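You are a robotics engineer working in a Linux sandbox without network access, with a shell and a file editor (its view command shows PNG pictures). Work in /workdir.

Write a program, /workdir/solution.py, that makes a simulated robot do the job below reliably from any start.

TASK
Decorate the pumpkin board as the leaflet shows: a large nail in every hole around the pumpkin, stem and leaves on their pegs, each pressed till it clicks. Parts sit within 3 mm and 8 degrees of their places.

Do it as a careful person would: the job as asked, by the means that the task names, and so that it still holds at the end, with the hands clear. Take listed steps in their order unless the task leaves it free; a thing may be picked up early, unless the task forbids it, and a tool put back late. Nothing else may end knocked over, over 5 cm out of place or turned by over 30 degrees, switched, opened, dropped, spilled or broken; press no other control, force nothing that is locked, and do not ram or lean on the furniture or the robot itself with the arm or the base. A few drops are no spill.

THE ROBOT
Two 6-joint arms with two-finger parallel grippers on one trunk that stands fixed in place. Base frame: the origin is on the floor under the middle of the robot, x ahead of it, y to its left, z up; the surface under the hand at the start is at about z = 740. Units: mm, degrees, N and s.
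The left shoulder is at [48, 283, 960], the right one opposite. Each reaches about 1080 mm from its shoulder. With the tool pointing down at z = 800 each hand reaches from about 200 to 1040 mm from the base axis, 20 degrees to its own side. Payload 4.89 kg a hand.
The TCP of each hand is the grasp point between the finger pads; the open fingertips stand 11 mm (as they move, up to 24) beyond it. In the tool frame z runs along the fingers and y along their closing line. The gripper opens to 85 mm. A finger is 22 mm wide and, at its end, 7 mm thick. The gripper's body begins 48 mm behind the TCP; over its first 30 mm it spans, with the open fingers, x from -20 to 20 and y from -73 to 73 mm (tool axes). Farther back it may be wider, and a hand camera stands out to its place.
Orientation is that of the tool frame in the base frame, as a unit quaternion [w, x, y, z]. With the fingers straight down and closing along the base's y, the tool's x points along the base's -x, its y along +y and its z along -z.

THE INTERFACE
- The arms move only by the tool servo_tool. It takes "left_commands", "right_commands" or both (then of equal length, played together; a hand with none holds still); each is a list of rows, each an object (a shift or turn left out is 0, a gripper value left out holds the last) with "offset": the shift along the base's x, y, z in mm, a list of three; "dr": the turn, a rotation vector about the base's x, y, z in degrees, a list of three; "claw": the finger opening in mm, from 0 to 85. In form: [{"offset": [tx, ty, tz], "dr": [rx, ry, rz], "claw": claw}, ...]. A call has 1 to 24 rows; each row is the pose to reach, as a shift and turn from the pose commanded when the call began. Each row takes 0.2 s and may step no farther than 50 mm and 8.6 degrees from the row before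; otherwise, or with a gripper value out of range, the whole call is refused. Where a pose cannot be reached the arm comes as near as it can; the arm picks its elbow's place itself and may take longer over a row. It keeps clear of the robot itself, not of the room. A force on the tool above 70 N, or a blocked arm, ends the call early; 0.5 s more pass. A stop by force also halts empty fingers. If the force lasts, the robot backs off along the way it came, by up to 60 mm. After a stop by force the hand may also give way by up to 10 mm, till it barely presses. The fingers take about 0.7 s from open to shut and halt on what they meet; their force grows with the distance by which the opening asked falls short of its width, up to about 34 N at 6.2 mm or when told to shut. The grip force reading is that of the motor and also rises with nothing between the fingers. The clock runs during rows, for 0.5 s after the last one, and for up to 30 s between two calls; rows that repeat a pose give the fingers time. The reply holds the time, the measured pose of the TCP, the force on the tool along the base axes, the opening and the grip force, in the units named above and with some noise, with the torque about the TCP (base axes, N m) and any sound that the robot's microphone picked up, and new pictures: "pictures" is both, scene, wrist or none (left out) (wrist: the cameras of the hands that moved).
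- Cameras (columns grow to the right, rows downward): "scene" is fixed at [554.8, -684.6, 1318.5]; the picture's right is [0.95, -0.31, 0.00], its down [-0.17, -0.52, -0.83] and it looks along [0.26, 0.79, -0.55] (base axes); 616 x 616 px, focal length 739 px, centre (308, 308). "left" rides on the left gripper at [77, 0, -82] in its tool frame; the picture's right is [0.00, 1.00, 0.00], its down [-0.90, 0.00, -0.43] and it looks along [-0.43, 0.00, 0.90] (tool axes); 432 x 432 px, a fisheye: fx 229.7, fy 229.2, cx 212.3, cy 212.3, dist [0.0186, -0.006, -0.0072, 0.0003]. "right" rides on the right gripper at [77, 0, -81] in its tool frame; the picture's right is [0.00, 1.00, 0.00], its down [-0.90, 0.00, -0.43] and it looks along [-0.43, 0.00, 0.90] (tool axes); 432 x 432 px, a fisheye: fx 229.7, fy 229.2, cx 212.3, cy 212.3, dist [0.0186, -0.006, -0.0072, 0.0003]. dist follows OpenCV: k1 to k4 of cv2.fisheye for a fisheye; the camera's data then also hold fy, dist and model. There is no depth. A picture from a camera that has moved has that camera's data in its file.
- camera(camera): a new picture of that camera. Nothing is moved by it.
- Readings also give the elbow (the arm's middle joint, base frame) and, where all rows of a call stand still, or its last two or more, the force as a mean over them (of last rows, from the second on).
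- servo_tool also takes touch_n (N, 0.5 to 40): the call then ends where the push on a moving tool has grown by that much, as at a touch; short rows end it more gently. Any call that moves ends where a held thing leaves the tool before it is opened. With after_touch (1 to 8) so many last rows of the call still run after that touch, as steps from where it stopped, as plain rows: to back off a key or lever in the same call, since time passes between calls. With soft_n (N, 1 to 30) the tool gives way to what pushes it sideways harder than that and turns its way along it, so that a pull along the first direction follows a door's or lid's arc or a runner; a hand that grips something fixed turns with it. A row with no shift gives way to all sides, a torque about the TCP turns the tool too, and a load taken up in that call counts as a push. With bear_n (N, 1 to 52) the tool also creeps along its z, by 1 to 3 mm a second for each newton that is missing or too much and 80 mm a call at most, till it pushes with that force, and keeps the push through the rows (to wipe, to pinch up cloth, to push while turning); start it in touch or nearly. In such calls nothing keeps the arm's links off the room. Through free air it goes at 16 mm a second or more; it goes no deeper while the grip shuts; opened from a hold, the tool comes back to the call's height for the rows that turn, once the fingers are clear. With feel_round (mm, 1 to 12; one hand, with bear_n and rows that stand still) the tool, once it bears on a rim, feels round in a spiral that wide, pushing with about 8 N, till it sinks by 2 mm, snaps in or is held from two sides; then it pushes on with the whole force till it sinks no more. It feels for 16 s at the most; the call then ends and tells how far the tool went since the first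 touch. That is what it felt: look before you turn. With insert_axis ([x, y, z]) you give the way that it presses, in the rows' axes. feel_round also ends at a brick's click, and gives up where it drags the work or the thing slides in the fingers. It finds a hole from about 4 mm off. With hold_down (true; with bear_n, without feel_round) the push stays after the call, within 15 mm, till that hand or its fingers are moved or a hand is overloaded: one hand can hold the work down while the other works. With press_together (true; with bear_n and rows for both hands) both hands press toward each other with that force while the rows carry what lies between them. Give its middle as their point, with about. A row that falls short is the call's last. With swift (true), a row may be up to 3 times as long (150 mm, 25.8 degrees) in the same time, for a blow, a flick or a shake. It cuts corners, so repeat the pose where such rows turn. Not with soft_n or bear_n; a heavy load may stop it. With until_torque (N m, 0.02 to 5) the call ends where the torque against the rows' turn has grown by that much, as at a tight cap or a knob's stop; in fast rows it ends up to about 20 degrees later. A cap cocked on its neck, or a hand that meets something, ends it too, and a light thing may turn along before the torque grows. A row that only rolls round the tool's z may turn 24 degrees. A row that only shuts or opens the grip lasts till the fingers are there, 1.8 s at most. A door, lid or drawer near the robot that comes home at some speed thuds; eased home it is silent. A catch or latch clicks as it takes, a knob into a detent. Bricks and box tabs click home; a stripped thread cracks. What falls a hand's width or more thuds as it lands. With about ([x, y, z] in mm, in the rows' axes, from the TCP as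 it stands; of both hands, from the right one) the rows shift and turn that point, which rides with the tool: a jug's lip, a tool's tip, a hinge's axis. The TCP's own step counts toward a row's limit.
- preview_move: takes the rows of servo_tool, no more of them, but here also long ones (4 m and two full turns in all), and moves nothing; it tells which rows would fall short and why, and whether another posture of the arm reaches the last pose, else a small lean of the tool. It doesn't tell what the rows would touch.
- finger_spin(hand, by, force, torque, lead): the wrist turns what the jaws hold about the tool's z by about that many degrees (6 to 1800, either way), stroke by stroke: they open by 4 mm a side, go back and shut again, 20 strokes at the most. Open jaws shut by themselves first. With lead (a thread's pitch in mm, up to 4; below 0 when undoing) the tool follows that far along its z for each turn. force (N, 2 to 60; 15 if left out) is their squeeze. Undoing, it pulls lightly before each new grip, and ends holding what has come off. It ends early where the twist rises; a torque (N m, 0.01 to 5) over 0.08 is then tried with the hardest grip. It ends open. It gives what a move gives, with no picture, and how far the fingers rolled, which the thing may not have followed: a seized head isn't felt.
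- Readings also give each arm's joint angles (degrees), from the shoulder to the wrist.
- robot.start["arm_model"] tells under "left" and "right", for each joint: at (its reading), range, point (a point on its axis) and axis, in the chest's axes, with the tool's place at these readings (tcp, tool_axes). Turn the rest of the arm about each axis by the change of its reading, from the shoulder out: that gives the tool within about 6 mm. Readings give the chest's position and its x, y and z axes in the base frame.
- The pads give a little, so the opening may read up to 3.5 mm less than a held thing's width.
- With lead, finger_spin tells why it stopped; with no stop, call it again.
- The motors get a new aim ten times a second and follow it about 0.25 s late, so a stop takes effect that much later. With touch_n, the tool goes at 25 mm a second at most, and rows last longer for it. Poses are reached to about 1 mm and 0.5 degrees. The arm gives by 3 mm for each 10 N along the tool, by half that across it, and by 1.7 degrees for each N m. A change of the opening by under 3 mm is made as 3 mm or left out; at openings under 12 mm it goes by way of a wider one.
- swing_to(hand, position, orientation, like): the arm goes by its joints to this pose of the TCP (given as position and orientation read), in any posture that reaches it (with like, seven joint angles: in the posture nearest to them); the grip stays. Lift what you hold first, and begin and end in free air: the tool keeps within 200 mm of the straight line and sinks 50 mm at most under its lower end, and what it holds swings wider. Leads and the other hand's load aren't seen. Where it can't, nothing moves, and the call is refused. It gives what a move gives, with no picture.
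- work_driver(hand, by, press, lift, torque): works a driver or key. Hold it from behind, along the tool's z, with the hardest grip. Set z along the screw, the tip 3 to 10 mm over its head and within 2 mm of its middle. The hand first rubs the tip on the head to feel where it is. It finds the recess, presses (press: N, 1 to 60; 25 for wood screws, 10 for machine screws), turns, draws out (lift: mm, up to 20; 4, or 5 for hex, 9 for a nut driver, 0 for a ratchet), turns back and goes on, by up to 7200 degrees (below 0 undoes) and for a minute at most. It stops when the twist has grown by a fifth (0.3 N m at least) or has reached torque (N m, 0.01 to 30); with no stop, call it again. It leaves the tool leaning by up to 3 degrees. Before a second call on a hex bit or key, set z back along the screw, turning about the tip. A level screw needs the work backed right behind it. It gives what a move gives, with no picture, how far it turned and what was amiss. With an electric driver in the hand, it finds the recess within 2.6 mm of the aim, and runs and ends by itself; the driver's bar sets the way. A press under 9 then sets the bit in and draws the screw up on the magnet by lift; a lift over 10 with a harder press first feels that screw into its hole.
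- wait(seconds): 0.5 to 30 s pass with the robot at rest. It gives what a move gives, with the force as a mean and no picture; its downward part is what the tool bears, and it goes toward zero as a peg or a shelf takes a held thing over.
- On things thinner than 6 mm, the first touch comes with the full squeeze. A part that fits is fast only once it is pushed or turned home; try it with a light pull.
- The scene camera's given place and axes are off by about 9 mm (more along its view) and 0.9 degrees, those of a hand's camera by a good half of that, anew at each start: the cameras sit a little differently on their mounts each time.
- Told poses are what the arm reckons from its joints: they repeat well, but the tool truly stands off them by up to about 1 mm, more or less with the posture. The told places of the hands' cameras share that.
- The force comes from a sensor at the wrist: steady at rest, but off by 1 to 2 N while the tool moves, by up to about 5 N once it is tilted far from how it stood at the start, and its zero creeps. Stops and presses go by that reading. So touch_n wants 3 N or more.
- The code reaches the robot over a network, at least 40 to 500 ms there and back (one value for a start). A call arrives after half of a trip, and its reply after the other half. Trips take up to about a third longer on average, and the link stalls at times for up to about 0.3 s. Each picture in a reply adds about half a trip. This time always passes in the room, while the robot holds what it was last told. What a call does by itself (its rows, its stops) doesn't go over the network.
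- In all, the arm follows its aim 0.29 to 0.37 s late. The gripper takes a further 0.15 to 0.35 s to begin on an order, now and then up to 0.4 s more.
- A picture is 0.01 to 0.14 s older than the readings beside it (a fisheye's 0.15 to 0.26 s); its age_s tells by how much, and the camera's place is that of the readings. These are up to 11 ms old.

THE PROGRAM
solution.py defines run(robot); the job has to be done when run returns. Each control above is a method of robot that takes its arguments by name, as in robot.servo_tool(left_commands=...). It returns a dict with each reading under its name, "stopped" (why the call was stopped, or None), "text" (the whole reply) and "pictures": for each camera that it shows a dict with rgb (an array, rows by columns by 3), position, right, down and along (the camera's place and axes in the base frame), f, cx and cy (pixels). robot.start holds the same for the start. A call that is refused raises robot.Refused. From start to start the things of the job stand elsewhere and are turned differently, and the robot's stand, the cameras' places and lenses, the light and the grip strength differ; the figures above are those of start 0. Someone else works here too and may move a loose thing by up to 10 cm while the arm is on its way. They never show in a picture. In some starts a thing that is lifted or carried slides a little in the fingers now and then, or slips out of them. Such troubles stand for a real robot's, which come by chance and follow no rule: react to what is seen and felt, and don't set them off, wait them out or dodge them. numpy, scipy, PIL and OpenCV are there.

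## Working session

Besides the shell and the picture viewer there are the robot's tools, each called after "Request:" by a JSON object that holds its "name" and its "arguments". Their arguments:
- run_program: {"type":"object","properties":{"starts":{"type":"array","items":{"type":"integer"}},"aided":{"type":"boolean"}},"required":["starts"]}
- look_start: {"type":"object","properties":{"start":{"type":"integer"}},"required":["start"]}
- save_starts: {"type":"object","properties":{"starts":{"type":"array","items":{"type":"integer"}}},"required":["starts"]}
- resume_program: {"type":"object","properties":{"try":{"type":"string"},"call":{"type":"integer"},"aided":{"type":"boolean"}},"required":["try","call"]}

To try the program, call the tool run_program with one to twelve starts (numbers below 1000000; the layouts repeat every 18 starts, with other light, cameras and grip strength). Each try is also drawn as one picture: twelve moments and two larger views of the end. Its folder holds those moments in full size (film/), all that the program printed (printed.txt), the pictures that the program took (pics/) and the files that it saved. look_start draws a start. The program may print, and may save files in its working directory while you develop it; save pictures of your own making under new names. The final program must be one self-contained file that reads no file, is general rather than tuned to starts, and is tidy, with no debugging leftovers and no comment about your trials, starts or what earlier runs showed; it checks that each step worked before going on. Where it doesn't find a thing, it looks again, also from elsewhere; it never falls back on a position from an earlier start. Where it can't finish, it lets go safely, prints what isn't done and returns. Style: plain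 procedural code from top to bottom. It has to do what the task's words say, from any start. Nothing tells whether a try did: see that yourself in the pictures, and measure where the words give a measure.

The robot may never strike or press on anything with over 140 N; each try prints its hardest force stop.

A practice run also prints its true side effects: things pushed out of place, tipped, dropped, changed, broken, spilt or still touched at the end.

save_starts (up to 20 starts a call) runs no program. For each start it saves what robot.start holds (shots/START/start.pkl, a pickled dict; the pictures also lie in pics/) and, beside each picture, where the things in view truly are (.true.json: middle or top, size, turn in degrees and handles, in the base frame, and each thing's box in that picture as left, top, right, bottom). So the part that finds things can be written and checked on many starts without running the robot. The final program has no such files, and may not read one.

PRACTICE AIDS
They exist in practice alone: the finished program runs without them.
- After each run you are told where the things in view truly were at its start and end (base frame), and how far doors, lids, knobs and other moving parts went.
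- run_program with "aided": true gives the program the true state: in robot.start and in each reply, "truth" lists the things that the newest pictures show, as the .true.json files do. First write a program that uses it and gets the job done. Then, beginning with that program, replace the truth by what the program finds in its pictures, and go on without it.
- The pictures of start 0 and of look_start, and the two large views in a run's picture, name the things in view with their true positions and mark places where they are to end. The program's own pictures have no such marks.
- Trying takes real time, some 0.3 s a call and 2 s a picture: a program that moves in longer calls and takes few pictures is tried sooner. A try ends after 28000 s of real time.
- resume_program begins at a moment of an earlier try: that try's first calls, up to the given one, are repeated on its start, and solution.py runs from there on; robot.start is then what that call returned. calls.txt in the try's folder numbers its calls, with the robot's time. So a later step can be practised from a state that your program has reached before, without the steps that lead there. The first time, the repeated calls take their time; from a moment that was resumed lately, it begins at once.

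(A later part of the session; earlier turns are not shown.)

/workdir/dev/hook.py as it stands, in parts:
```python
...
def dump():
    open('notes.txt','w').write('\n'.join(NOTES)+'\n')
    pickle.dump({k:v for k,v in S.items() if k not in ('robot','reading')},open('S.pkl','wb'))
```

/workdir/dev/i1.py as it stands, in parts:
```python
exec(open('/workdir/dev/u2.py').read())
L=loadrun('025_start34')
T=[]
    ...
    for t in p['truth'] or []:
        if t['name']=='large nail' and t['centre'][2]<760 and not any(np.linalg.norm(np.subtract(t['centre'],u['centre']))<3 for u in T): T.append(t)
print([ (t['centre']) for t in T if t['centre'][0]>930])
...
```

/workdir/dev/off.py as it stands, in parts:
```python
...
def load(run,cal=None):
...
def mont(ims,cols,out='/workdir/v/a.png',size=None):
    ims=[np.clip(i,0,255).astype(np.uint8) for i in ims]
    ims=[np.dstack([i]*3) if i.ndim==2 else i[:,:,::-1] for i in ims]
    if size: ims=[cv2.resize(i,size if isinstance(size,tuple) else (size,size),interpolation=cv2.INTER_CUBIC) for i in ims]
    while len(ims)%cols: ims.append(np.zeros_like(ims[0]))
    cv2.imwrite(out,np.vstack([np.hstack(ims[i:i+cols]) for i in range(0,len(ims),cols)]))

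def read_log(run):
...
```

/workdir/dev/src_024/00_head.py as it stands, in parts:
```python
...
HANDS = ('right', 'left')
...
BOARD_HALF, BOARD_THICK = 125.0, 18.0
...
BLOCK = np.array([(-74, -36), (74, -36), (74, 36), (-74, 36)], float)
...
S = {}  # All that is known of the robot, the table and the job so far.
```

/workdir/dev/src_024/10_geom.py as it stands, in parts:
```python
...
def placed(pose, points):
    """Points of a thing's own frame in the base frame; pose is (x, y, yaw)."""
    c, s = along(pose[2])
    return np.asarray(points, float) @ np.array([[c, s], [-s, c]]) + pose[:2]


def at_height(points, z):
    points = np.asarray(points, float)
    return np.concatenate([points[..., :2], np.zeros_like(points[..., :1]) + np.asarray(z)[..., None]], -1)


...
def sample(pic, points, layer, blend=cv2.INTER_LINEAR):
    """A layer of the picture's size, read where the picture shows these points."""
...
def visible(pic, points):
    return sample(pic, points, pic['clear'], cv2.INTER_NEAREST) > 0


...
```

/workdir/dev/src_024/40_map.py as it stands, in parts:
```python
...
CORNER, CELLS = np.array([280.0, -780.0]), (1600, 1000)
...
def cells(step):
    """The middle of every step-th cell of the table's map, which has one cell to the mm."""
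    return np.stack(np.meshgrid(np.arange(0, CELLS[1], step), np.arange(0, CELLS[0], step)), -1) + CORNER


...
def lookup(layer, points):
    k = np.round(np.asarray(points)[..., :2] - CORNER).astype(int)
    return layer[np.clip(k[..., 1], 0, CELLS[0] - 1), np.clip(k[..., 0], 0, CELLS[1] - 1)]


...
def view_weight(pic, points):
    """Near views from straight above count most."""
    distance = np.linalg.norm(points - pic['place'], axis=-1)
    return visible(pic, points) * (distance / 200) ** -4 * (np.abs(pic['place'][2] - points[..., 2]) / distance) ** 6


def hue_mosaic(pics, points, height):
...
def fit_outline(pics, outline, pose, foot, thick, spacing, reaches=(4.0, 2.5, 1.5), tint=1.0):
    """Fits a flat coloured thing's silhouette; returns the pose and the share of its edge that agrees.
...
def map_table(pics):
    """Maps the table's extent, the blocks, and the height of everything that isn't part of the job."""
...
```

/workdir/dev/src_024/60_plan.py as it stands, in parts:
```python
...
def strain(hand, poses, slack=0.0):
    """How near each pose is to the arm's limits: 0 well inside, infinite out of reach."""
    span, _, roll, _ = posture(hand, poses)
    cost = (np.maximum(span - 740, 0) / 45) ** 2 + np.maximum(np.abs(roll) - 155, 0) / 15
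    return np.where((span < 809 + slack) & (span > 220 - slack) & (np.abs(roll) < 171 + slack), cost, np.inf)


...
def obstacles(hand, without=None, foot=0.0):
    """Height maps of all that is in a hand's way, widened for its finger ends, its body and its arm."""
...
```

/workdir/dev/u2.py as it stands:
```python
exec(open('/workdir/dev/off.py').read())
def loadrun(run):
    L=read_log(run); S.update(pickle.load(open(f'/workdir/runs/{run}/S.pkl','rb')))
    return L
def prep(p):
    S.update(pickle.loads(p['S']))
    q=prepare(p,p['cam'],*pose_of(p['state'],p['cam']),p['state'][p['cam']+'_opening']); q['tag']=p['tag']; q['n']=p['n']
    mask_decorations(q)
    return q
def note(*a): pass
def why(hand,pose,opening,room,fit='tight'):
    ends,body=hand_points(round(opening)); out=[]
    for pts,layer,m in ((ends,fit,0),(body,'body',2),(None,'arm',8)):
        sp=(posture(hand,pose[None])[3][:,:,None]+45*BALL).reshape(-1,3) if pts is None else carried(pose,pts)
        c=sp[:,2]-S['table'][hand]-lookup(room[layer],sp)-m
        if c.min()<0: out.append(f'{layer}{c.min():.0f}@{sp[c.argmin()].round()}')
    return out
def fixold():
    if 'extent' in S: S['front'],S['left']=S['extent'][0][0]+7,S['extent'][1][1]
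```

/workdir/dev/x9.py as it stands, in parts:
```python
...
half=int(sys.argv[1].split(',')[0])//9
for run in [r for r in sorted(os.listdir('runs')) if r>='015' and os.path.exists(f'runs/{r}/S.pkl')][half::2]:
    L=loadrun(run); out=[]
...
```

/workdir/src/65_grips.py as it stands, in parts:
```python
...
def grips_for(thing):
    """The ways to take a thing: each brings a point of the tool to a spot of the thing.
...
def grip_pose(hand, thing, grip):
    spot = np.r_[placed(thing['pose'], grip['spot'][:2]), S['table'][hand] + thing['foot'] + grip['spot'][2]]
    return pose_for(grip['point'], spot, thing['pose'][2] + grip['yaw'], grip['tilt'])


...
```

View /workdir/v/a.png

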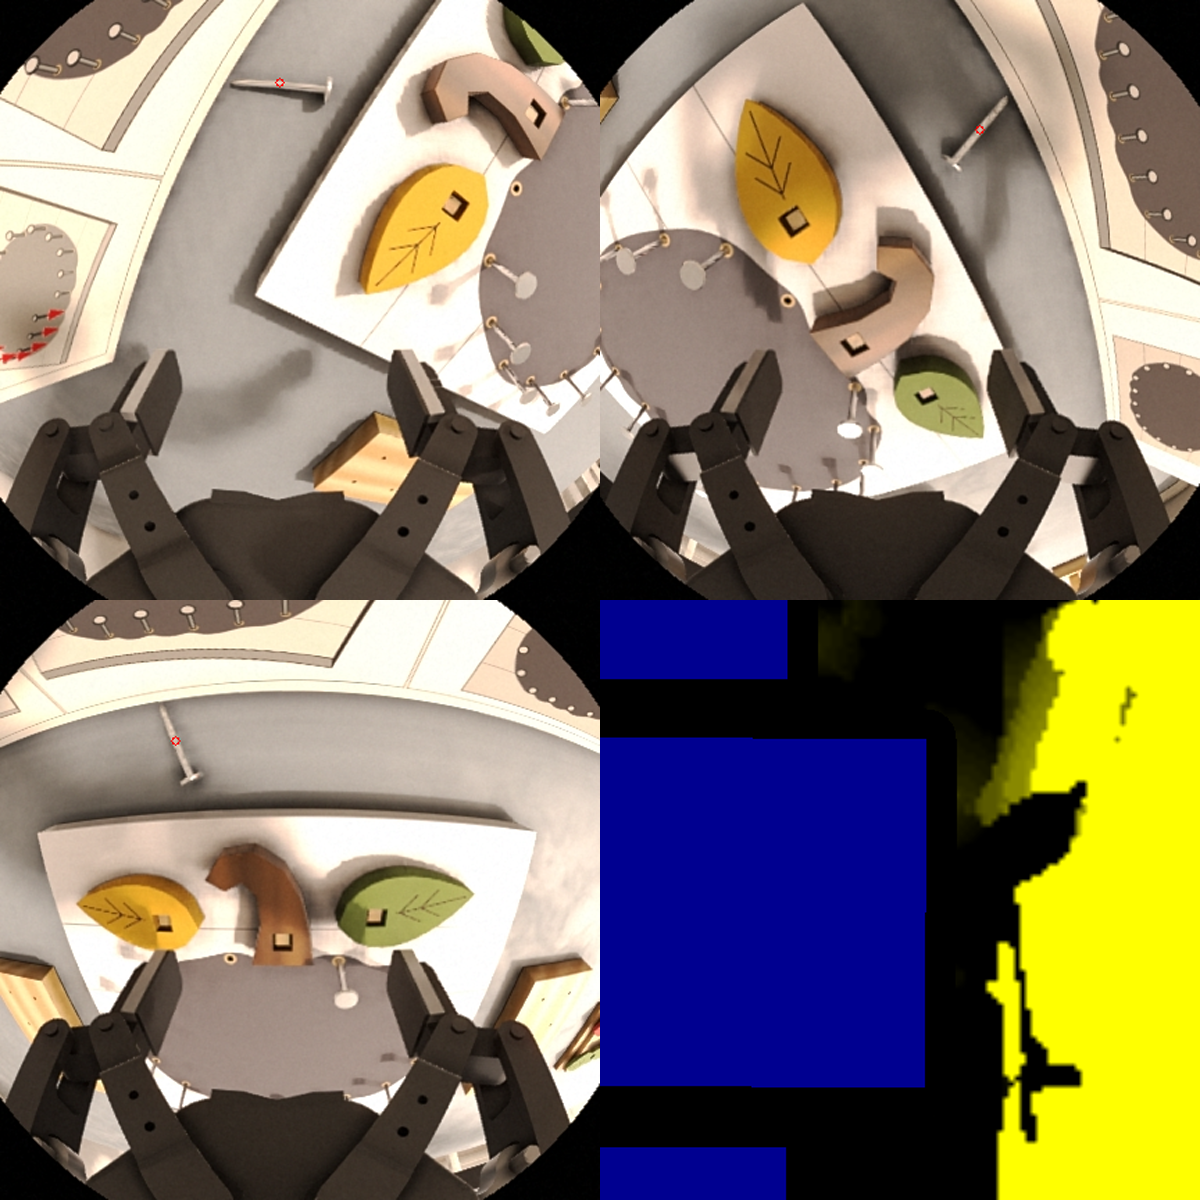

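```bash
cd /workdir && cat > dev/i2.py <<'E'
exec(open('/workdir/dev/u2.py').read())
import os
runs=[r for r in sorted(os.listdir('runs')) if r[:3] in ('016','017','021','025')]
ims=[]
for r in runs:
    try: s=pickle.load(open(f'runs/{r}/S.pkl','rb'))
    except Exception as e: print(r,e); continue
    H=np.minimum(s['others'],255)[int(-450-CORNER[1]):int(500-CORNER[1]),int(880-CORNER[0]):int(1200-CORNER[0])]
    im=np.dstack([H]*3).astype(np.uint8).copy(); cv2.putText(im,r[-2:],(5,40),0,1.4,(255,0,0),3); ims.append(im)
mont(ims,12,size=(128,380))
L=read_log('025_start34'); names={}
for p in L:
    for t in p['truth'] or []:
        if t['name'] not in names and 'nail' not in t['name']: names[t['name']]=t
for n,t in names.items(): print(n,t['centre'],t.get('size'),t.get('turn'))
E
python3 dev/i2.py
```

```text
drilled pumpkin board [810.0, 125.0, 753.0] [250.0, 250.0, 27.0] None
curly stem [619.0, 50.0, 746.0] [45.0, 54.0, 12.0] None
thick green leaf [903.0, 308.0, 746.0] [62.0, 34.0, 12.0] None
thick yellow leaf [541.0, 167.0, 746.0] [63.0, 34.0, 12.0] None
round cover [835.0, -265.0, 749.0] [58.0, 58.0, 18.0] None
curved rib [683.0, -381.0, 822.0] [93.0, 6.0, 151.0] None
ribbed pumpkin leaflet [1084.0, -575.0, 873.0] [420.0, 193.0, 265.0] None
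```

View /workdir/v/a.png

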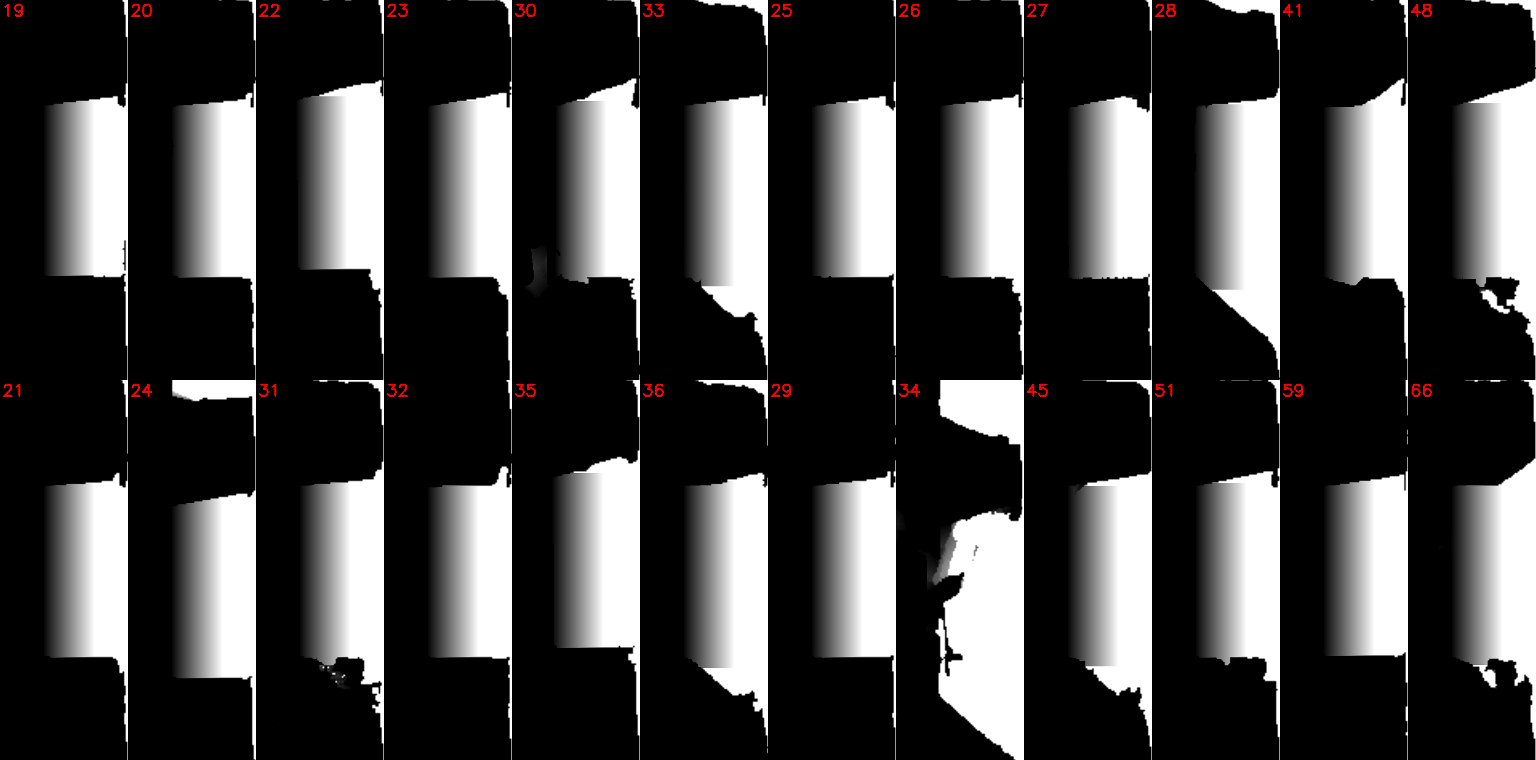

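```bash
cd /workdir && cat > dev/i3.py <<'E'
exec(open('/workdir/dev/u2.py').read())
import os
for r in [r for r in sorted(os.listdir('runs')) if r[:3] in ('016','017','021','025')]:
    s=pickle.load(open(f'runs/{r}/S.pkl','rb')); print(r[-2:],[v.round(2).tolist() for v in s['table hue'].values()],end='; ')
L=loadrun('025_start34')
ps=[p for p in L if p['n']<=115]; pics=[prep(p) for p in ps]
hue,seen=hue_mosaic(pics,cells(2),0)
P=at_height(cells(2),740); tot=0; W=0
for p in pics:
    w=view_weight(p,P)**2; tot=tot+w[...,None]*sample(p,P,p['rgb']); W=W+w
rgb=tot/(W[...,None]+1e-30)
mont([rgb[::-1],(128+hue.sum(-1)*800)[::-1],255*(hue.sum(-1)>0.06)[::-1]],3)
E
python3 dev/i3.py
```

```text
19 [[0.0, -0.05000000074505806], [-0.05000000074505806, -0.03999999910593033]]; 20 [[-0.05000000074505806, -0.019999999552965164], [-0.029999999329447746, -0.009999999776482582]]; 22 [[-0.009999999776482582, 0.019999999552965164], [-0.009999999776482582, 0.009999999776482582]]; 23 [[-0.0, -0.009999999776482582], [-0.0, -0.009999999776482582]]; 30 [[0.0, -0.019999999552965164], [0.009999999776482582, -0.009999999776482582]]; 33 [[0.0, -0.0], [0.019999999552965164, 0.029999999329447746]]; 25 [[-0.03999999910593033, -0.05000000074505806], [0.05999999865889549, 0.019999999552965164]]; 26 [[-0.03999999910593033, -0.029999999329447746], [-0.029999999329447746, -0.029999999329447746]]; 27 [[-0.05000000074505806, -0.0], [-0.05000000074505806, -0.03999999910593033]]; 28 [[-0.019999999552965164, -0.0], [-0.029999999329447746, 0.05999999865889549]]; 41 [[-0.05000000074505806, -0.009999999776482582], [-0.05000000074505806, 0.0]]; 48 [[-0.009999999776482582, 0.009999999776482582], [-0.05000000074505806, -0.009999999776482582]]; 21 [[-0.009999999776482582, -0.009999999776482582], [-0.019999999552965164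, -0.009999999776482582]]; 24 [[-0.029999999329447746, -0.029999999329447746], [0.009999999776482582, -0.0]]; 31 [[-0.0, -0.009999999776482582], [-0.029999999329447746, -0.009999999776482582]]; 32 [[-0.019999999552965164, -0.029999999329447746], [0.009999999776482582, -0.009999999776482582]]; 35 [[0.009999999776482582, 0.019999999552965164], [-0.009999999776482582, -0.0]]; 36 [[0.029999999329447746, 0.029999999329447746], [0.009999999776482582, 0.029999999329447746]]; 29 [[0.019999999552965164, -0.019999999552965164], [-0.009999999776482582, -0.019999999552965164]]; 34 [[0.029999999329447746, 0.029999999329447746], [0.05999999865889549, 0.05999999865889549]]; 45 [[0.0, 0.009999999776482582], [0.09000000357627869, 0.05000000074505806]]; 51 [[-0.03999999910593033, -0.0], [-0.019999999552965164, -0.009999999776482582]]; 59 [[0.009999999776482582, -0.029999999329447746], [-0.03999999910593033, -0.03999999910593033]]; 66 [[-0.0, 0.019999999552965164], [-0.029999999329447746, 0.0]]; 
```

View /workdir/v/a.png

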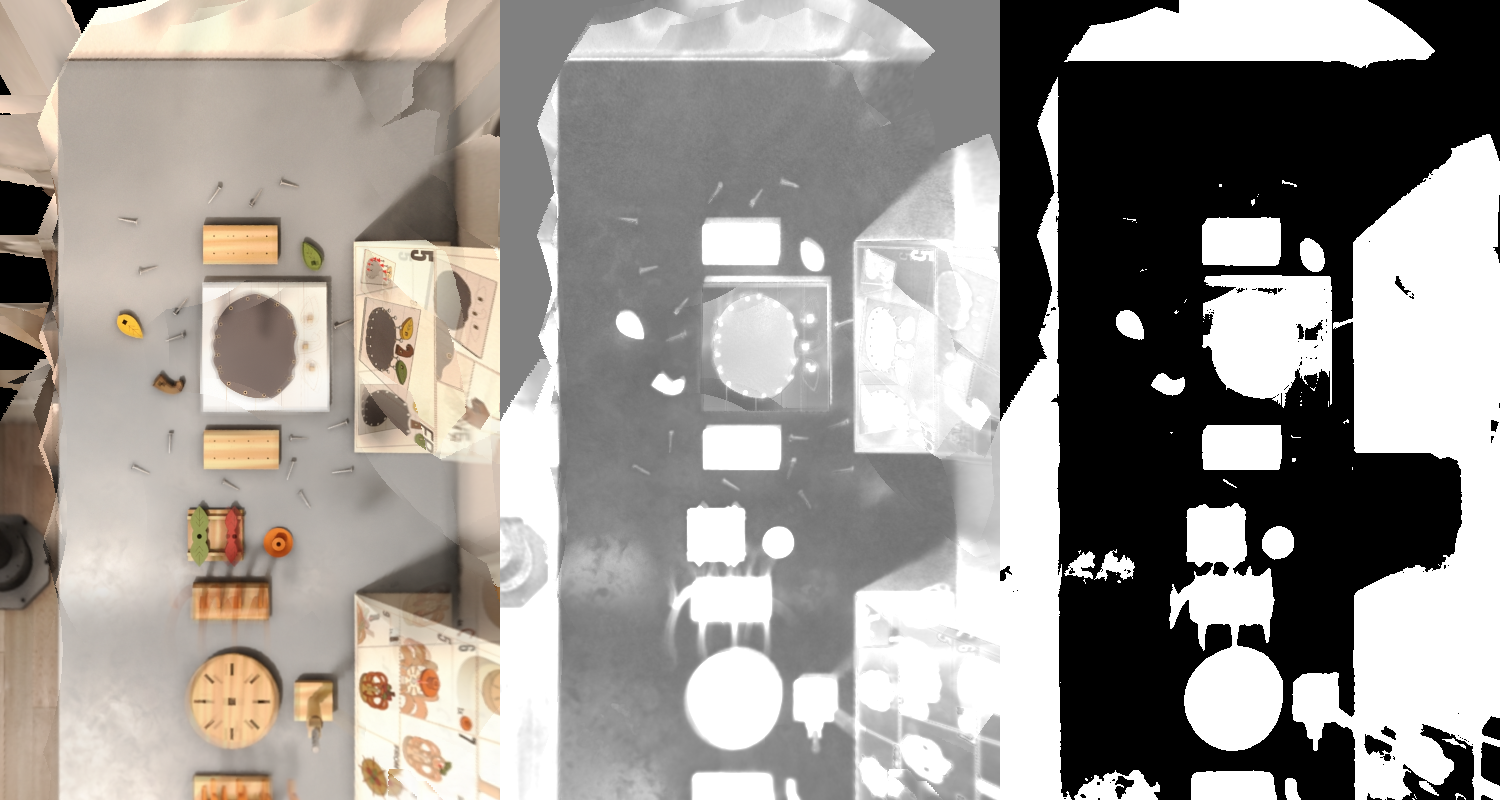

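```bash
cd /workdir && cat > dev/i4.py <<'E'
exec(open('/workdir/dev/u2.py').read())
L=loadrun('025_start34')
ps=[p for p in L if p['n']<=115]; pics=[prep(p) for p in ps]
ims=[]
_l=lean_leaflet
def lean_leaflet(h):
    ims.append(np.minimum(h,255)[::-1][::2,::2].copy()); _l(h)
map_table(pics); ims.append(np.minimum(S['others'],255)[::-1][::2,::2])
print(S['front'],S['left'])
mont(ims,2)
E
python3 dev/i4.py
```

```text
400.0 699.0
```

View /workdir/v/a.png

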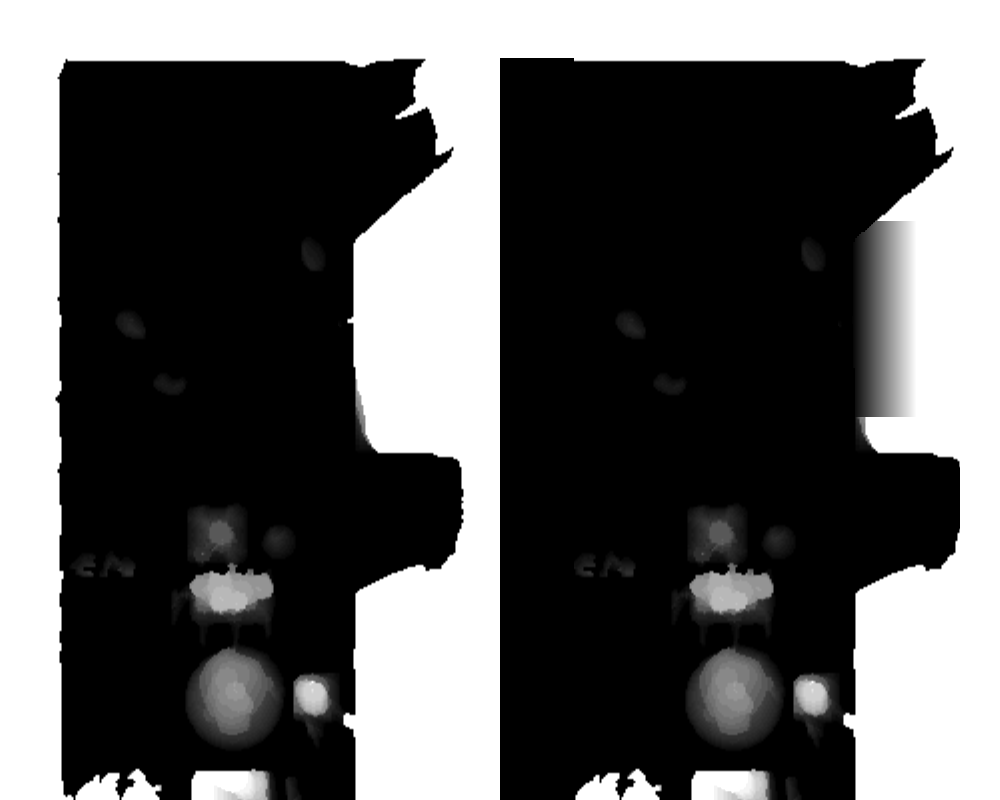

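```bash
cd /workdir && cat > dev/i5.py <<'E'
exec(open('/workdir/dev/u2.py').read())
L=loadrun('025_start34')
ps=[p for p in L if p['n']<=115]; pics=[prep(p) for p in ps]
map_table(pics)
prep([p for p in L if p['n']>790][0])
th=[t for t in S['loose'] if np.linalg.norm(t['pose'][:2]-(967,172))<10][0]; print(th, S['board'])
pickle.dump(dict(S),open('dev/state34.pkl','wb'))
print(lookup(S['others'],np.array([(x,172) for x in range(960,1020,4)])))
for hand in HANDS:
    room=obstacles(hand,th,0); res=[]
    for g in grips_for(th):
        pose=grip_pose(hand,th,g); st=strain(hand,pose[None])[0]
        if not np.isfinite(st): continue
        w=why(hand,pose,g['opening'],room)
        bad=sum(-float(x.split('@')[0].lstrip('abcdefghijklmnopqrstuvwxyz')) for x in w)
        res.append((bad,g['kind'],g['yaw'],g['tilt'],g['spot'][0],round(float(g['point'][0])),round(st,1),w))
    res.sort(key=lambda r:r[0]); print(hand,len(res))
    for r in res[:12]: print('  ',r)
E
python3 dev/i5.py
```

```text
{'score': np.float64(0.7937688807560584), 'failed': [], 'name': 'nail', 'pose': array([967.16, 172.17,  22.91]), 'foot': 0.0, 'stance': 'lying', 'lead': np.float64(0.5855102245781431), 'examined': True} [808.63 123.84 270.33]
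[ 4.    0.    0.    0.    0.    0.    0.   11.78 19.63 27.48 35.33 43.18 51.03 58.88 66.73]
right 0
left 516
   (0, 'shank', -30, -10, -3, 1, np.float64(1.0), [])
   (0, 'shank', -30, -10, -3, 1, np.float64(1.0), [])
   (1.0, 'shank', -15, -10, -3, 1, np.float64(1.2), ['tight-1@[958. 180. 741.]'])
   (2.0, 'shank', -30, -20, -3, 6, np.float64(0.0), ['body-2@[849. 181. 789.]'])
   (2.0, 'shank', -30, -20, -3, 6, np.float64(0.0), ['body-2@[849. 181. 789.]'])
   (2.0, 'shank', 165, 30, -3, -8, np.float64(0.7), ['tight-2@[961. 180. 740.]'])
   (3.0, 'shank', -15, -10, -3, 1, np.float64(1.2), ['tight-3@[958. 178. 740.]'])
   (3.0, 'shank', 165, 30, -3, -8, np.float64(0.7), ['tight-3@[962. 178. 740.]'])
   (4.0, 'faces', 110, 10, -19.0, -8, np.float64(1.0), ['tight-4@[957. 171. 747.]'])
   (4.0, 'faces', 110, 10, -19.0, -11, np.float64(1.1), ['tight-4@[956. 171. 747.]'])
   (4.0, 'shank', 15, -10, -3, 1, np.float64(2.0), ['tight-4@[957. 177. 741.]'])
   (4.0, 'faces', 110, 20, -19.0, -11, np.float64(0.0), ['tight-4@[956. 172. 746.]'])
```

```bash
cd /workdir && grep -vE "probe|pushed|board \[|width|nail [0-9]+ yaw" runs/025_start66/notes.txt | awk '$1>=425 && $1<=500 || $1>=800' | cut -c1-210 | head -90; grep -c probe runs/025_start59/notes.txt; grep -E "probe|nail [0-9]+ yaw" runs/025_start59/notes.txt | cut -c1-100 | head -70
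```

```text
430 t1031 GOAL 5 left head -34.00 True
435 t1039 doubt (array([719.72, 246.98,   0.  ]), 0.98, 0.0)
442 t1050 look nail [720.22 247.48   0.  ] 0.79 -> (array([720.22, 247.48,   0.  ]), 0.93, 0.0)
446 t1062 take left head -34.00 0 [-7.3  0.  20.6] touched False 0.00 [ 0.06 -0.18  0.54]
449 t1066 TEXT stopped in row 7 (left hand): the held thing left the tool; the commanded pose is now the measured one
450 t1068 TROUBLE RuntimeError('the left hand was stopped on its way') 
450 t1068 GOAL 5 right shank 0 False
456 t1081 look nail [ 800.25 -242.82  333.07] 1.02 -> (array([ 799.95, -242.68,  333.03]), 1.01, 0.71)
460 t1092 take right shank 0 0 [ 0.    0.   21.06] touched True 0.52 [ 0.32 -0.18  0.15]
466 t1110 laid [ 560. -120.   60.] 0.15 2.80
468 t1114 GOAL 5 right head 50.00 True
474 t1126 look nail [ 560. -120.   60.] 1.00 -> (array([ 559.93, -119.91,   59.46]), 1.05, 0.62)
478 t1136 take right head 50.00 180 [-7.3  0.  20.6] touched True 0.15 [-0.04 -0.17 -0.12]
494 t1175 GOAL 6 right shank 0 False
804 t1906 GOAL 14 right head -34.00 True
810 t1916 doubt (array([728.21, 248.52,   0.  ]), 0.85, 0.0)
817 t1928 look nail [720.22 247.48   0.  ] 0.93 -> (array([725.72, 246.51,   0.  ]), 0.85, 0.0)
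821 t1942 take right head -34.00 15 [-7.3  0.  20.6] touched False 0.00 [ 0.05 -0.26 -0.18]
824 t1947 TEXT stopped in row 7 (right hand): the held thing left the tool; the commanded pose is now the measured one
825 t1949 TROUBLE RuntimeError('the right hand was stopped on its way') 
825 t1949 GOAL 14 left faces 0 False
832 t1966 look nail [817.19 306.82 162.54] 0.81 -> (array([817.8 , 314.94, 170.73]), 0.81, 0.59)
835 t1974 take left faces 0 90 [ 0.    0.   26.18] touched True 11.45 [-0.05 -0.28 10.65]
836 t1976 GOAL 14 left head -34.00 True
841 t1985 doubt None
848 t1996 look nail [725.72 246.51   0.  ] 0.85 -> (array([700.73, 244.88,   0.  ]), 0.69, 0.0)
852 t2007 take left head -34.00 15 [-7.3  0.  20.6] touched False 0.00 [-0.16  0.17 -0.06]
856 t2015 GOAL 14 left shank 10 False
861 t2022 look nail [817.8  314.94 170.73] 0.81 -> (array([818.38, 315.05, 171.24]), 0.74, 0.53)
864 t2029 take left shank 10 180 [-1.5   0.   22.69] touched True 17.80 [-0.68  0.08 17.43]
865 t2031 GOAL 14 left head -34.00 True
870 t2038 doubt (array([683.67, 255.29,   0.  ]), 0.66, 0.0)
877 t2049 look nail [700.73 244.88   0.  ] 0.69 -> (array([691.36, 220.33,   0.  ]), 0.57, 0.0)
881 t2061 take left head -34.00 30 [-7.3  0.  20.6] touched False 0.00 [-0.44 -0.04  0.04]
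885 t2068 GOAL 14 left faces 10 False
890 t2078 look nail [818.38 315.05 171.24] 0.74 -> (array([817.93, 314.75, 170.03]), 0.8, 0.54)
893 t2086 take left faces 10 90 [ 0.    0.   26.18] touched True 13.45 [ 0.45 -0.48 12.65]
894 t2088 GOAL 14 left shank -10 False
899 t2096 look nail [817.93 314.75 170.03] 0.80 -> (array([818.57, 314.75, 171.34]), 0.78, 0.55)
902 t2103 take left shank -10 180 [ 1.5   0.   22.69] touched True 17.20 [-0.3   0.44 16.83]
903 t2104 GOAL 14 left faces 0 False
908 t2113 look nail [818.57 314.75 171.34] 0.78 -> (array([818.58, 315.23, 171.68]), 0.59, 0.56)
911 t2120 take left faces 0 270 [ 0.    0.   26.18] touched True 11.55 [ 0.52 -0.18 10.75]
912 t2122 doubt None
919 t2132 look nail [944.28  83.92 272.33] 0.45 -> None
919 t2132 doubt None
925 t2142 look nail [987.65 234.37 100.06] 0.38 -> None
1073 t2466 SURVEY [('na', [723.0, 229.0, 80.0], 0.87), ('na', [818.0, 315.0, 171.0], 0.71), ('na', [988.0, 232.0, 95.0], 0.32), ('na', [814.0, -75.0, 20.0], 0.3), ('na', [913.0, 112.0, 280.0], 0.28), ('na', [72
1073 t2466 GOAL 14 left head 50.00 True
1079 t2509 look nail [723.13 229.31  79.91] 0.87 -> (array([723.18, 228.52,  80.06]), 0.8, 0.32)
1083 t2520 take left head 50.00 180 [-7.3  0.  20.6] touched True -0.13 [ 0.01 -0.59 -0.4 ]
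1114 t2588 GOAL 15 left faces 0 False
1120 t2601 look nail [817.67 314.84 170.68] 0.71 -> (array([817.88, 314.87, 171.91]), 0.74, 0.53)
1124 t2612 take left faces 0 80 [-11.     0.    26.18] touched False -1.50 [ 0.29  0.05 -1.65]
1131 t2635 laid [580. 140.  40.] -0.50 2.00
1133 t2639 GOAL 15 left head 50.00 True
1139 t2652 look nail [580. 140.  40.] 1.00 -> (array([581.82, 137.09,  31.57]), 1.03, 0.54)
1143 t2663 take left head 50.00 180 [-7.3  0.  20.6] touched True 0.17 [-0.09 -0.54 -0.1 ]
45
265 t562 nail 0 yaw -30.00 drop 0.13 True [-0.35  0.07]
267 t566 probe (0, 0) 0.00 [-0.26  0.22]
270 t572 probe (1.8, 0) 0.00 [0.23 0.04]
273 t578 probe (-1.8, 0) 2.50 [0.39 0.6 ]
315 t674 nail 1 yaw -20.00 drop 0.56 True [0.74 0.1 ]
317 t678 probe (0, 0) -0.10 [ 0.54 -0.13]
320 t684 probe (1.8, 0) -0.30 [-0.43 -0.36]
323 t690 probe (-1.8, 0) 4.50 [0.43 0.45]
365 t785 nail 2 yaw -40.00 drop -0.07 True [0.43 0.19]
367 t790 probe (0, 0) 2.40 [-0.39  0.74]
409 t883 nail 3 yaw -80.00 drop 0.43 True [-0.13  0.04]
411 t888 probe (0, 0) 0.20 [ 0.37 -0.08]
414 t893 probe (1.8, 0) 0.00 [-0.   -0.03]
417 t900 probe (-1.8, 0) 4.50 [0.1  0.28]
458 t990 nail 4 yaw -90.00 drop 0.73 True [ 0.01 -0.3 ]
460 t995 probe (0, 0) 3.50 [0.38 0.61]
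503 t1092 nail 5 yaw 70.00 drop 0.23 True [-0.2   0.04]
505 t1097 probe (0, 0) 2.20 [0.34 0.4 ]
556 t1221 nail 6 yaw 40.00 drop 0.86 True [ 0.32 -0.1 ]
558 t1225 probe (0, 0) 0.20 [ 0.37 -0.19]
561 t1231 probe (1.8, 0) -0.10 [-0.28 -0.37]
564 t1236 probe (-1.8, 0) 0.00 [-0.12  0.04]
567 t1242 probe (0.9, 1.6) 0.00 [-0.11 -0.05]
570 t1247 probe (-0.9, -1.6) 0.30 [-0.06 -0.34]
573 t1253 probe (0.9, -1.6) -0.10 [0.28 0.35]
576 t1259 probe (-0.9, 1.6) 4.50 [0.4  0.12]
599 t1312 nail 7 yaw 20.00 drop -1.07 True [-0.2  0. ]
601 t1316 probe (0, 0) 0.00 [-0.11 -0.33]
604 t1321 probe (1.8, 0) 0.00 [0.35 0.02]
607 t1327 probe (-1.8, 0) 0.00 [ 0.4  -0.08]
610 t1333 probe (0.9, 1.6) 2.20 [ 0.02 -0.28]
651 t1419 nail 8 yaw -10.00 drop -0.17 True [-0.05 -0.76]
653 t1424 probe (0, 0) -0.10 [ 0.14 -0.6 ]
656 t1429 probe (1.8, 0) 0.10 [-0.1  -0.22]
659 t1435 probe (-1.8, 0) 0.60 [0.4  0.05]
662 t1441 probe (0.9, 1.6) 0.80 [0.22 0.31]
665 t1446 probe (-0.9, -1.6) 0.90 [-0.61  0.  ]
668 t1453 probe (0.9, -1.6) 4.50 [0.41 0.7 ]
710 t1543 nail 9 yaw 20.00 drop 0.96 True [ 0.1  -0.14]
712 t1547 probe (0, 0) -0.10 [-0.04 -0.41]
715 t1553 probe (1.8, 0) -0.10 [0.07 1.03]
718 t1558 probe (-1.8, 0) -0.20 [ 0.47 -0.15]
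721 t1564 probe (0.9, 1.6) -0.10 [-0.13 -0.07]
724 t1569 probe (-0.9, -1.6) -0.20 [ 0.18 -0.37]
727 t1574 probe (0.9, -1.6) -0.20 [-0.16 -0.47]
730 t1581 probe (-0.9, 1.6) 4.50 [0.22 0.04]
753 t1629 nail 10 yaw 10.00 drop 0.66 True [ 0.01 -0.42]
755 t1634 probe (0, 0) 3.40 [-0.1   0.53]
798 t1731 nail 11 yaw -30.00 drop -0.07 True [ 0.12 -0.53]
800 t1736 probe (0, 0) 3.30 [-0.65  0.46]
825 t1792 nail 12 yaw -30.00 drop -0.37 True [ 0.03 -0.35]
827 t1796 probe (0, 0) 0.20 [-0.73  0.11]
830 t1802 probe (1.8, 0) -0.10 [ 0.4  -0.16]
833 t1808 probe (-1.8, 0) -0.30 [-0.15  0.44]
836 t1814 probe (0.9, 1.6) 2.60 [-0.68 -0.13]
861 t1866 nail 13 yaw -30.00 drop -1.47 True [ 0.   -0.14]
863 t1871 probe (0, 0) 2.50 [-0.31  0.05]
906 t1966 nail 14 yaw 20.00 drop 0.86 True [-0.23  0.38]
908 t1971 probe (0, 0) 4.50 [-0.03  0.  ]
931 t2020 nail 15 yaw -50.00 drop 0.43 True [ 0.37 -0.17]
933 t2025 probe (0, 0) 4.50 [-0.37 -0.34]
```

```bash
cd /workdir && grep -vE "probe|pushed|board \[|nail [0-9]+ yaw" runs/025_start66/notes.txt | awk '$1>=445 && $1<=450 || $1>=821 && $1<=885' | grep -E "width|block|TEXT" | cut -c1-160; cat > dev/i6.py <<'E'
exec(open('/workdir/dev/u2.py').read())
L=loadrun('025_start66'); ims=[]
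for p in L:
    if p['n'] in (435,810,832,841,855,856,870,884,885,890,1079) or 853<=p['n']<=856 or 882<=p['n']<=885:
        im=p['rgb'].copy(); cv2.putText(im,str(p['n']),(5,25),0,0.8,(255,0,0),2); ims.append(im)
last=None
for p in L:
    b=[(t['name'],t['centre']) for t in p['truth'] or [] if 'block' in t['name'] or 'holder' in t['name'] or (t['name']=='large nail' and np.linalg.norm(np.array(t['centre'][:2])-(715,240))<50)]
    if b and b!=last: print(p['n'],b); last=b
print(pickle.loads(L[60]['S'])['blocks'],S['blocks'])
mont(ims,4,size=380)
E
python3 dev/i6.py; grep -E "block|width" runs/025_start51/notes.txt | grep -B1 block
```

```text
448 t1065 width 10.00 27.30
449 t1066 TEXT stopped in row 7 (left hand): the held thing left the tool; the commanded pose is now the measured one
823 t1945 width 10.40 26.80
824 t1947 TEXT stopped in row 7 (right hand): the held thing left the tool; the commanded pose is now the measured one
854 t2010 width 0.00 20.60
883 t2064 width 0.00 22.10
4 [('large nail', [720.0, 248.0, 767.0])]
454 [('large nail', [728.0, 248.0, 769.0])]
607 [('large nail', [726.0, 247.0, 774.0])]
830 [('large nail', [731.0, 249.0, 775.0])]
839 [('large nail', [723.0, 228.0, 761.0])]
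[array([759.81, 229.69,   0.31]), array([ 760.29, -179.97,    0.04])] [array([ 760.27, -180.2 ,   -0.01]), array([774.54, 248.35,  23.58])]
276 t629 width 10.60 34.40
282 t653 block [-0.91 -0.16 -0.72] 0.98
```

View /workdir/v/a.png

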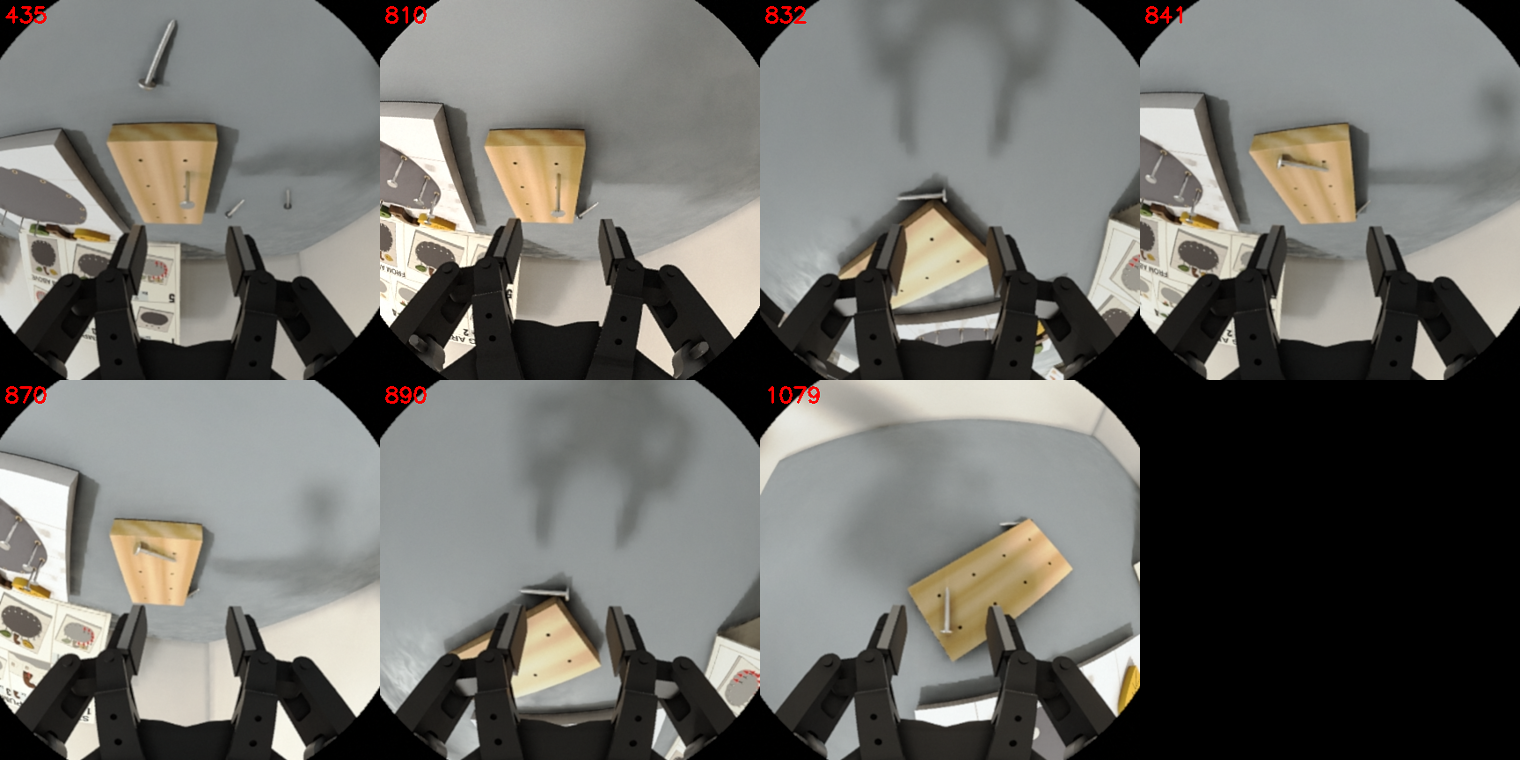

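```bash
cd /workdir && cat > dev/i7.py <<'E'
exec(open('/workdir/dev/u2.py').read())
run=sys.argv[1]; L=loadrun(run); pose=np.array(eval(sys.argv[2]),float)
for p in L:
    if p['n']<100: continue
    q=prep(p); sp=at_height(pose[:2],758)
    if not visible(q,at_height(placed(pose,BLOCK*0.7),758)).mean()>0.7 or np.linalg.norm(q['place']-sp)>260: continue
    best=max((fit_outline([q],BLOCK,pose+[dx,dy,a],0,BOARD_THICK,4,(8.0,4.0,2.0)) for a,dx,dy in ((0,0,0),(8,3,5),(16,6,10),(-8,0,-5))),key=lambda f:f[1])
    nail=[t['centre'] for t in p['truth'] or [] if t['name']=='large nail' and np.linalg.norm(np.array(t['centre'][:2])-pose[:2])<70 and t['centre'][2]>755]
    if best[1]>0.5: pose=best[0]
    print(p['n'],round(p['state']['time']),best[0].round(1),round(best[1],2),nail)
E
python3 dev/i7.py 025_start66 "(759.8,229.7,0.3)" | awk '$1>400' | head -50; sed -n 446,452p runs/025_start66/calls.txt | cut -c1-300;  sed -n 822,828p runs/025_start66/calls.txt | cut -c1-200
```

```text
435 1039 [760.5 230.1   0.2] 0.89 [[720.0, 248.0, 767.0]]
438 1046 [760.3 230.1   0.4] 1.0 [[720.0, 248.0, 767.0]]
442 1050 [760.1 230.5   0.3] 0.97 [[720.0, 248.0, 767.0]]
546 1296 [771.3 239.7  13.4] 1.0 [[728.0, 248.0, 769.0]]
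652 1543 [770.8 239.4  13.8] 0.84 [[726.0, 247.0, 774.0]]
704 1666 [770.7 238.7  13.9] 0.91 [[726.0, 247.0, 774.0]]
729 1722 [769.5 239.1  13.8] 0.75 [[726.0, 247.0, 774.0]]
741 1754 [770.  238.3  14.3] 0.97 [[726.0, 247.0, 774.0]]
757 1794 [769.5 239.4  14.1] 0.88 [[726.0, 247.0, 774.0]]
808 1913 [769.1 239.   13.8] 1.0 [[726.0, 247.0, 774.0]]
810 1916 [769.8 239.1  13.8] 0.88 [[726.0, 247.0, 774.0]]
830 1964 [774.6 248.6  23.5] 0.99 [[731.0, 249.0, 775.0]]
839 1982 [774.3 248.2  23.6] 1.0 [[723.0, 228.0, 761.0]]
841 1985 [774.8 248.9  23.6] 0.91 [[723.0, 228.0, 761.0]]
844 1990 [774.7 248.5  23.5] 1.0 [[723.0, 228.0, 761.0]]
846 1993 [774.3 249.2  23.5] 0.68 [[723.0, 228.0, 761.0]]
848 1996 [774.4 249.3  23.5] 0.97 [[723.0, 228.0, 761.0]]
859 2020 [774.9 248.4  23.5] 0.99 [[723.0, 228.0, 761.0]]
861 2022 [775.5 248.5  23.5] 1.0 [[723.0, 228.0, 761.0]]
868 2036 [774.1 248.4  23.5] 0.98 [[723.0, 228.0, 761.0]]
870 2038 [774.9 249.1  23.5] 0.92 [[723.0, 228.0, 761.0]]
873 2044 [774.4 249.   23.6] 1.0 [[723.0, 228.0, 761.0]]
875 2046 [775.9 246.1  23.7] 1.0 [[723.0, 228.0, 761.0]]
888 2076 [774.9 248.2  23.6] 1.0 [[723.0, 228.0, 761.0]]
899 2096 [775.1 248.2  23.7] 1.0 [[723.0, 228.0, 761.0]]
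908 2113 [774.8 248.4  23.6] 0.99 [[723.0, 228.0, 761.0]]
1033 2383 [774.  248.8  23.7] 0.99 [[723.0, 228.0, 761.0]]
1035 2386 [774.9 248.9  23.5] 0.97 [[723.0, 228.0, 761.0]]
1037 2390 [775.4 248.4  24.5] 0.85 [[723.0, 228.0, 761.0]]
1039 2393 [774.5 248.1  23.7] 1.0 [[723.0, 228.0, 761.0]]
1061 2445 [774.  248.5  23.8] 1.0 [[723.0, 228.0, 761.0]]
1071 2463 [775.2 249.   24.4] 0.86 [[723.0, 228.0, 761.0]]
1073 2466 [774.4 249.4  23.5] 1.0 [[723.0, 228.0, 761.0]]
1077 2507 [774.6 248.4  23.4] 1.0 [[723.0, 228.0, 761.0]]
1079 2509 [774.5 248.6  23.5] 1.0 [[723.0, 228.0, 761.0]]
1118 2598 [777.4 248.2  24.3] 1.0 []
446 1061.5 s servo_tool
447 1062.9 s servo_tool
448 1064.6 s servo_tool
449 1066.5 s servo_tool
450 1068.1 s servo_tool
451 1070.2 s servo_tool
452 1074.0 s servo_tool
822 1943.7 s servo_tool
823 1945.3 s servo_tool
824 1947.2 s servo_tool
825 1949.1 s servo_tool
826 1951.1 s servo_tool
827 1953.0 s servo_tool
828 1958.6 s servo_tool
```

```bash
cd /workdir && cat > dev/i8.py <<'E'
exec(open('/workdir/dev/u2.py').read())
for run in ('025_start66','025_start51'):
    L=loadrun(run); last=None
    for p in L:
        s=pickle.loads(p['S']); b=[(t['pose'].round(1).tolist(),t['foot'],round(float(t['score']),2)) for t in s['loose'] if t.get('stance')=='standing']
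        if b!=last: print(run,p['n'],b); last=b
    print([t for p in L[:12] for t in p['truth'] or [] if t['name']=='large nail' and t['centre'][2]>760][:1], S['table'])
E
python3 dev/i8.py; cat dev/tail_pull.py | head -40; grep -E "GOAL|take|block|width" runs/025_start51/notes.txt | grep -B3 block
```

```text
025_start66 4 []
025_start66 121 [([720.2, 247.5, 0.0], 18.0, 0.79)]
025_start66 454 [([720.2, 247.5, 0.0], 18.0, 0.93)]
025_start66 830 [([725.7, 246.5, 0.0], 22.0, 0.85)]
025_start66 859 [([700.7, 244.9, 0.0], 26.0, 0.69)]
025_start66 888 [([691.4, 220.3, 0.0], 18.0, 0.57)]
025_start66 1077 []
[{'name': 'large nail', 'centre': [720.0, 248.0, 767.0], 'size': [11.0, 11.0, 40.0], 'yaw': 66.0, 'tilt': 0, 'foot_top_z': [746.0, 787.0]}] {'right': np.float64(740.0858982782711), 'left': np.float64(739.6664683498235)}
025_start51 4 []
025_start51 120 [([772.6, 205.0, 0.0], 18.0, 0.73)]
025_start51 282 [([772.6, 205.0, 0.0], 18.0, 0.94)]
025_start51 285 [([772.6, 205.0, 0.0], 18.0, 0.0)]
[{'name': 'large nail', 'centre': [772.0, 205.0, 766.0], 'size': [11.0, 11.0, 40.0], 'yaw': 50.0, 'tilt': 1, 'foot_top_z': [746.0, 786.0]}] {'right': np.float64(738.4614506516353), 'left': np.float64(739.9343938005118)}
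def run(robot):
    S.update(robot=robot, reading=robot.start, clicked=False, told={}, pose={}, active=None, held=None, loose=[], search=[],
             set=[], done=[], calibrated=[], surveys=[], mount={hand: np.zeros(6) for hand in HANDS},
             table={hand: 740.0 for hand in HANDS}, **{'table hue': {}})
    for hand in HANDS: take_bearings(hand)
    for hand in HANDS: glide(hand, parked(hand))
    survey()
    S['loose']=[t if t['stance']=='standing' or t['name']!='nail' else dict(t,name='nail') for t in S['loose']]
    global things_for
    things_for=lambda goal:[t for t in S['loose'] if t['stance']=='standing' or 'origin' in t]
    for _ in range(7):
        try:
            if 4 in S['done'] or not advance(4): break
        except RuntimeError as trouble: note('TROUBLE',repr(trouble))
    withdraw()
    print('\n'.join(n[:200] for n in NOTES[1:]))
258 t598 GOAL 1 left head -34.00 True
274 t625 take left head -34.00 0 [-7.3  0.  20.6] touched False 0.00 [0.39 0.03 0.27]
276 t629 width 10.60 34.40
282 t653 block [-0.91 -0.16 -0.72] 0.98
```

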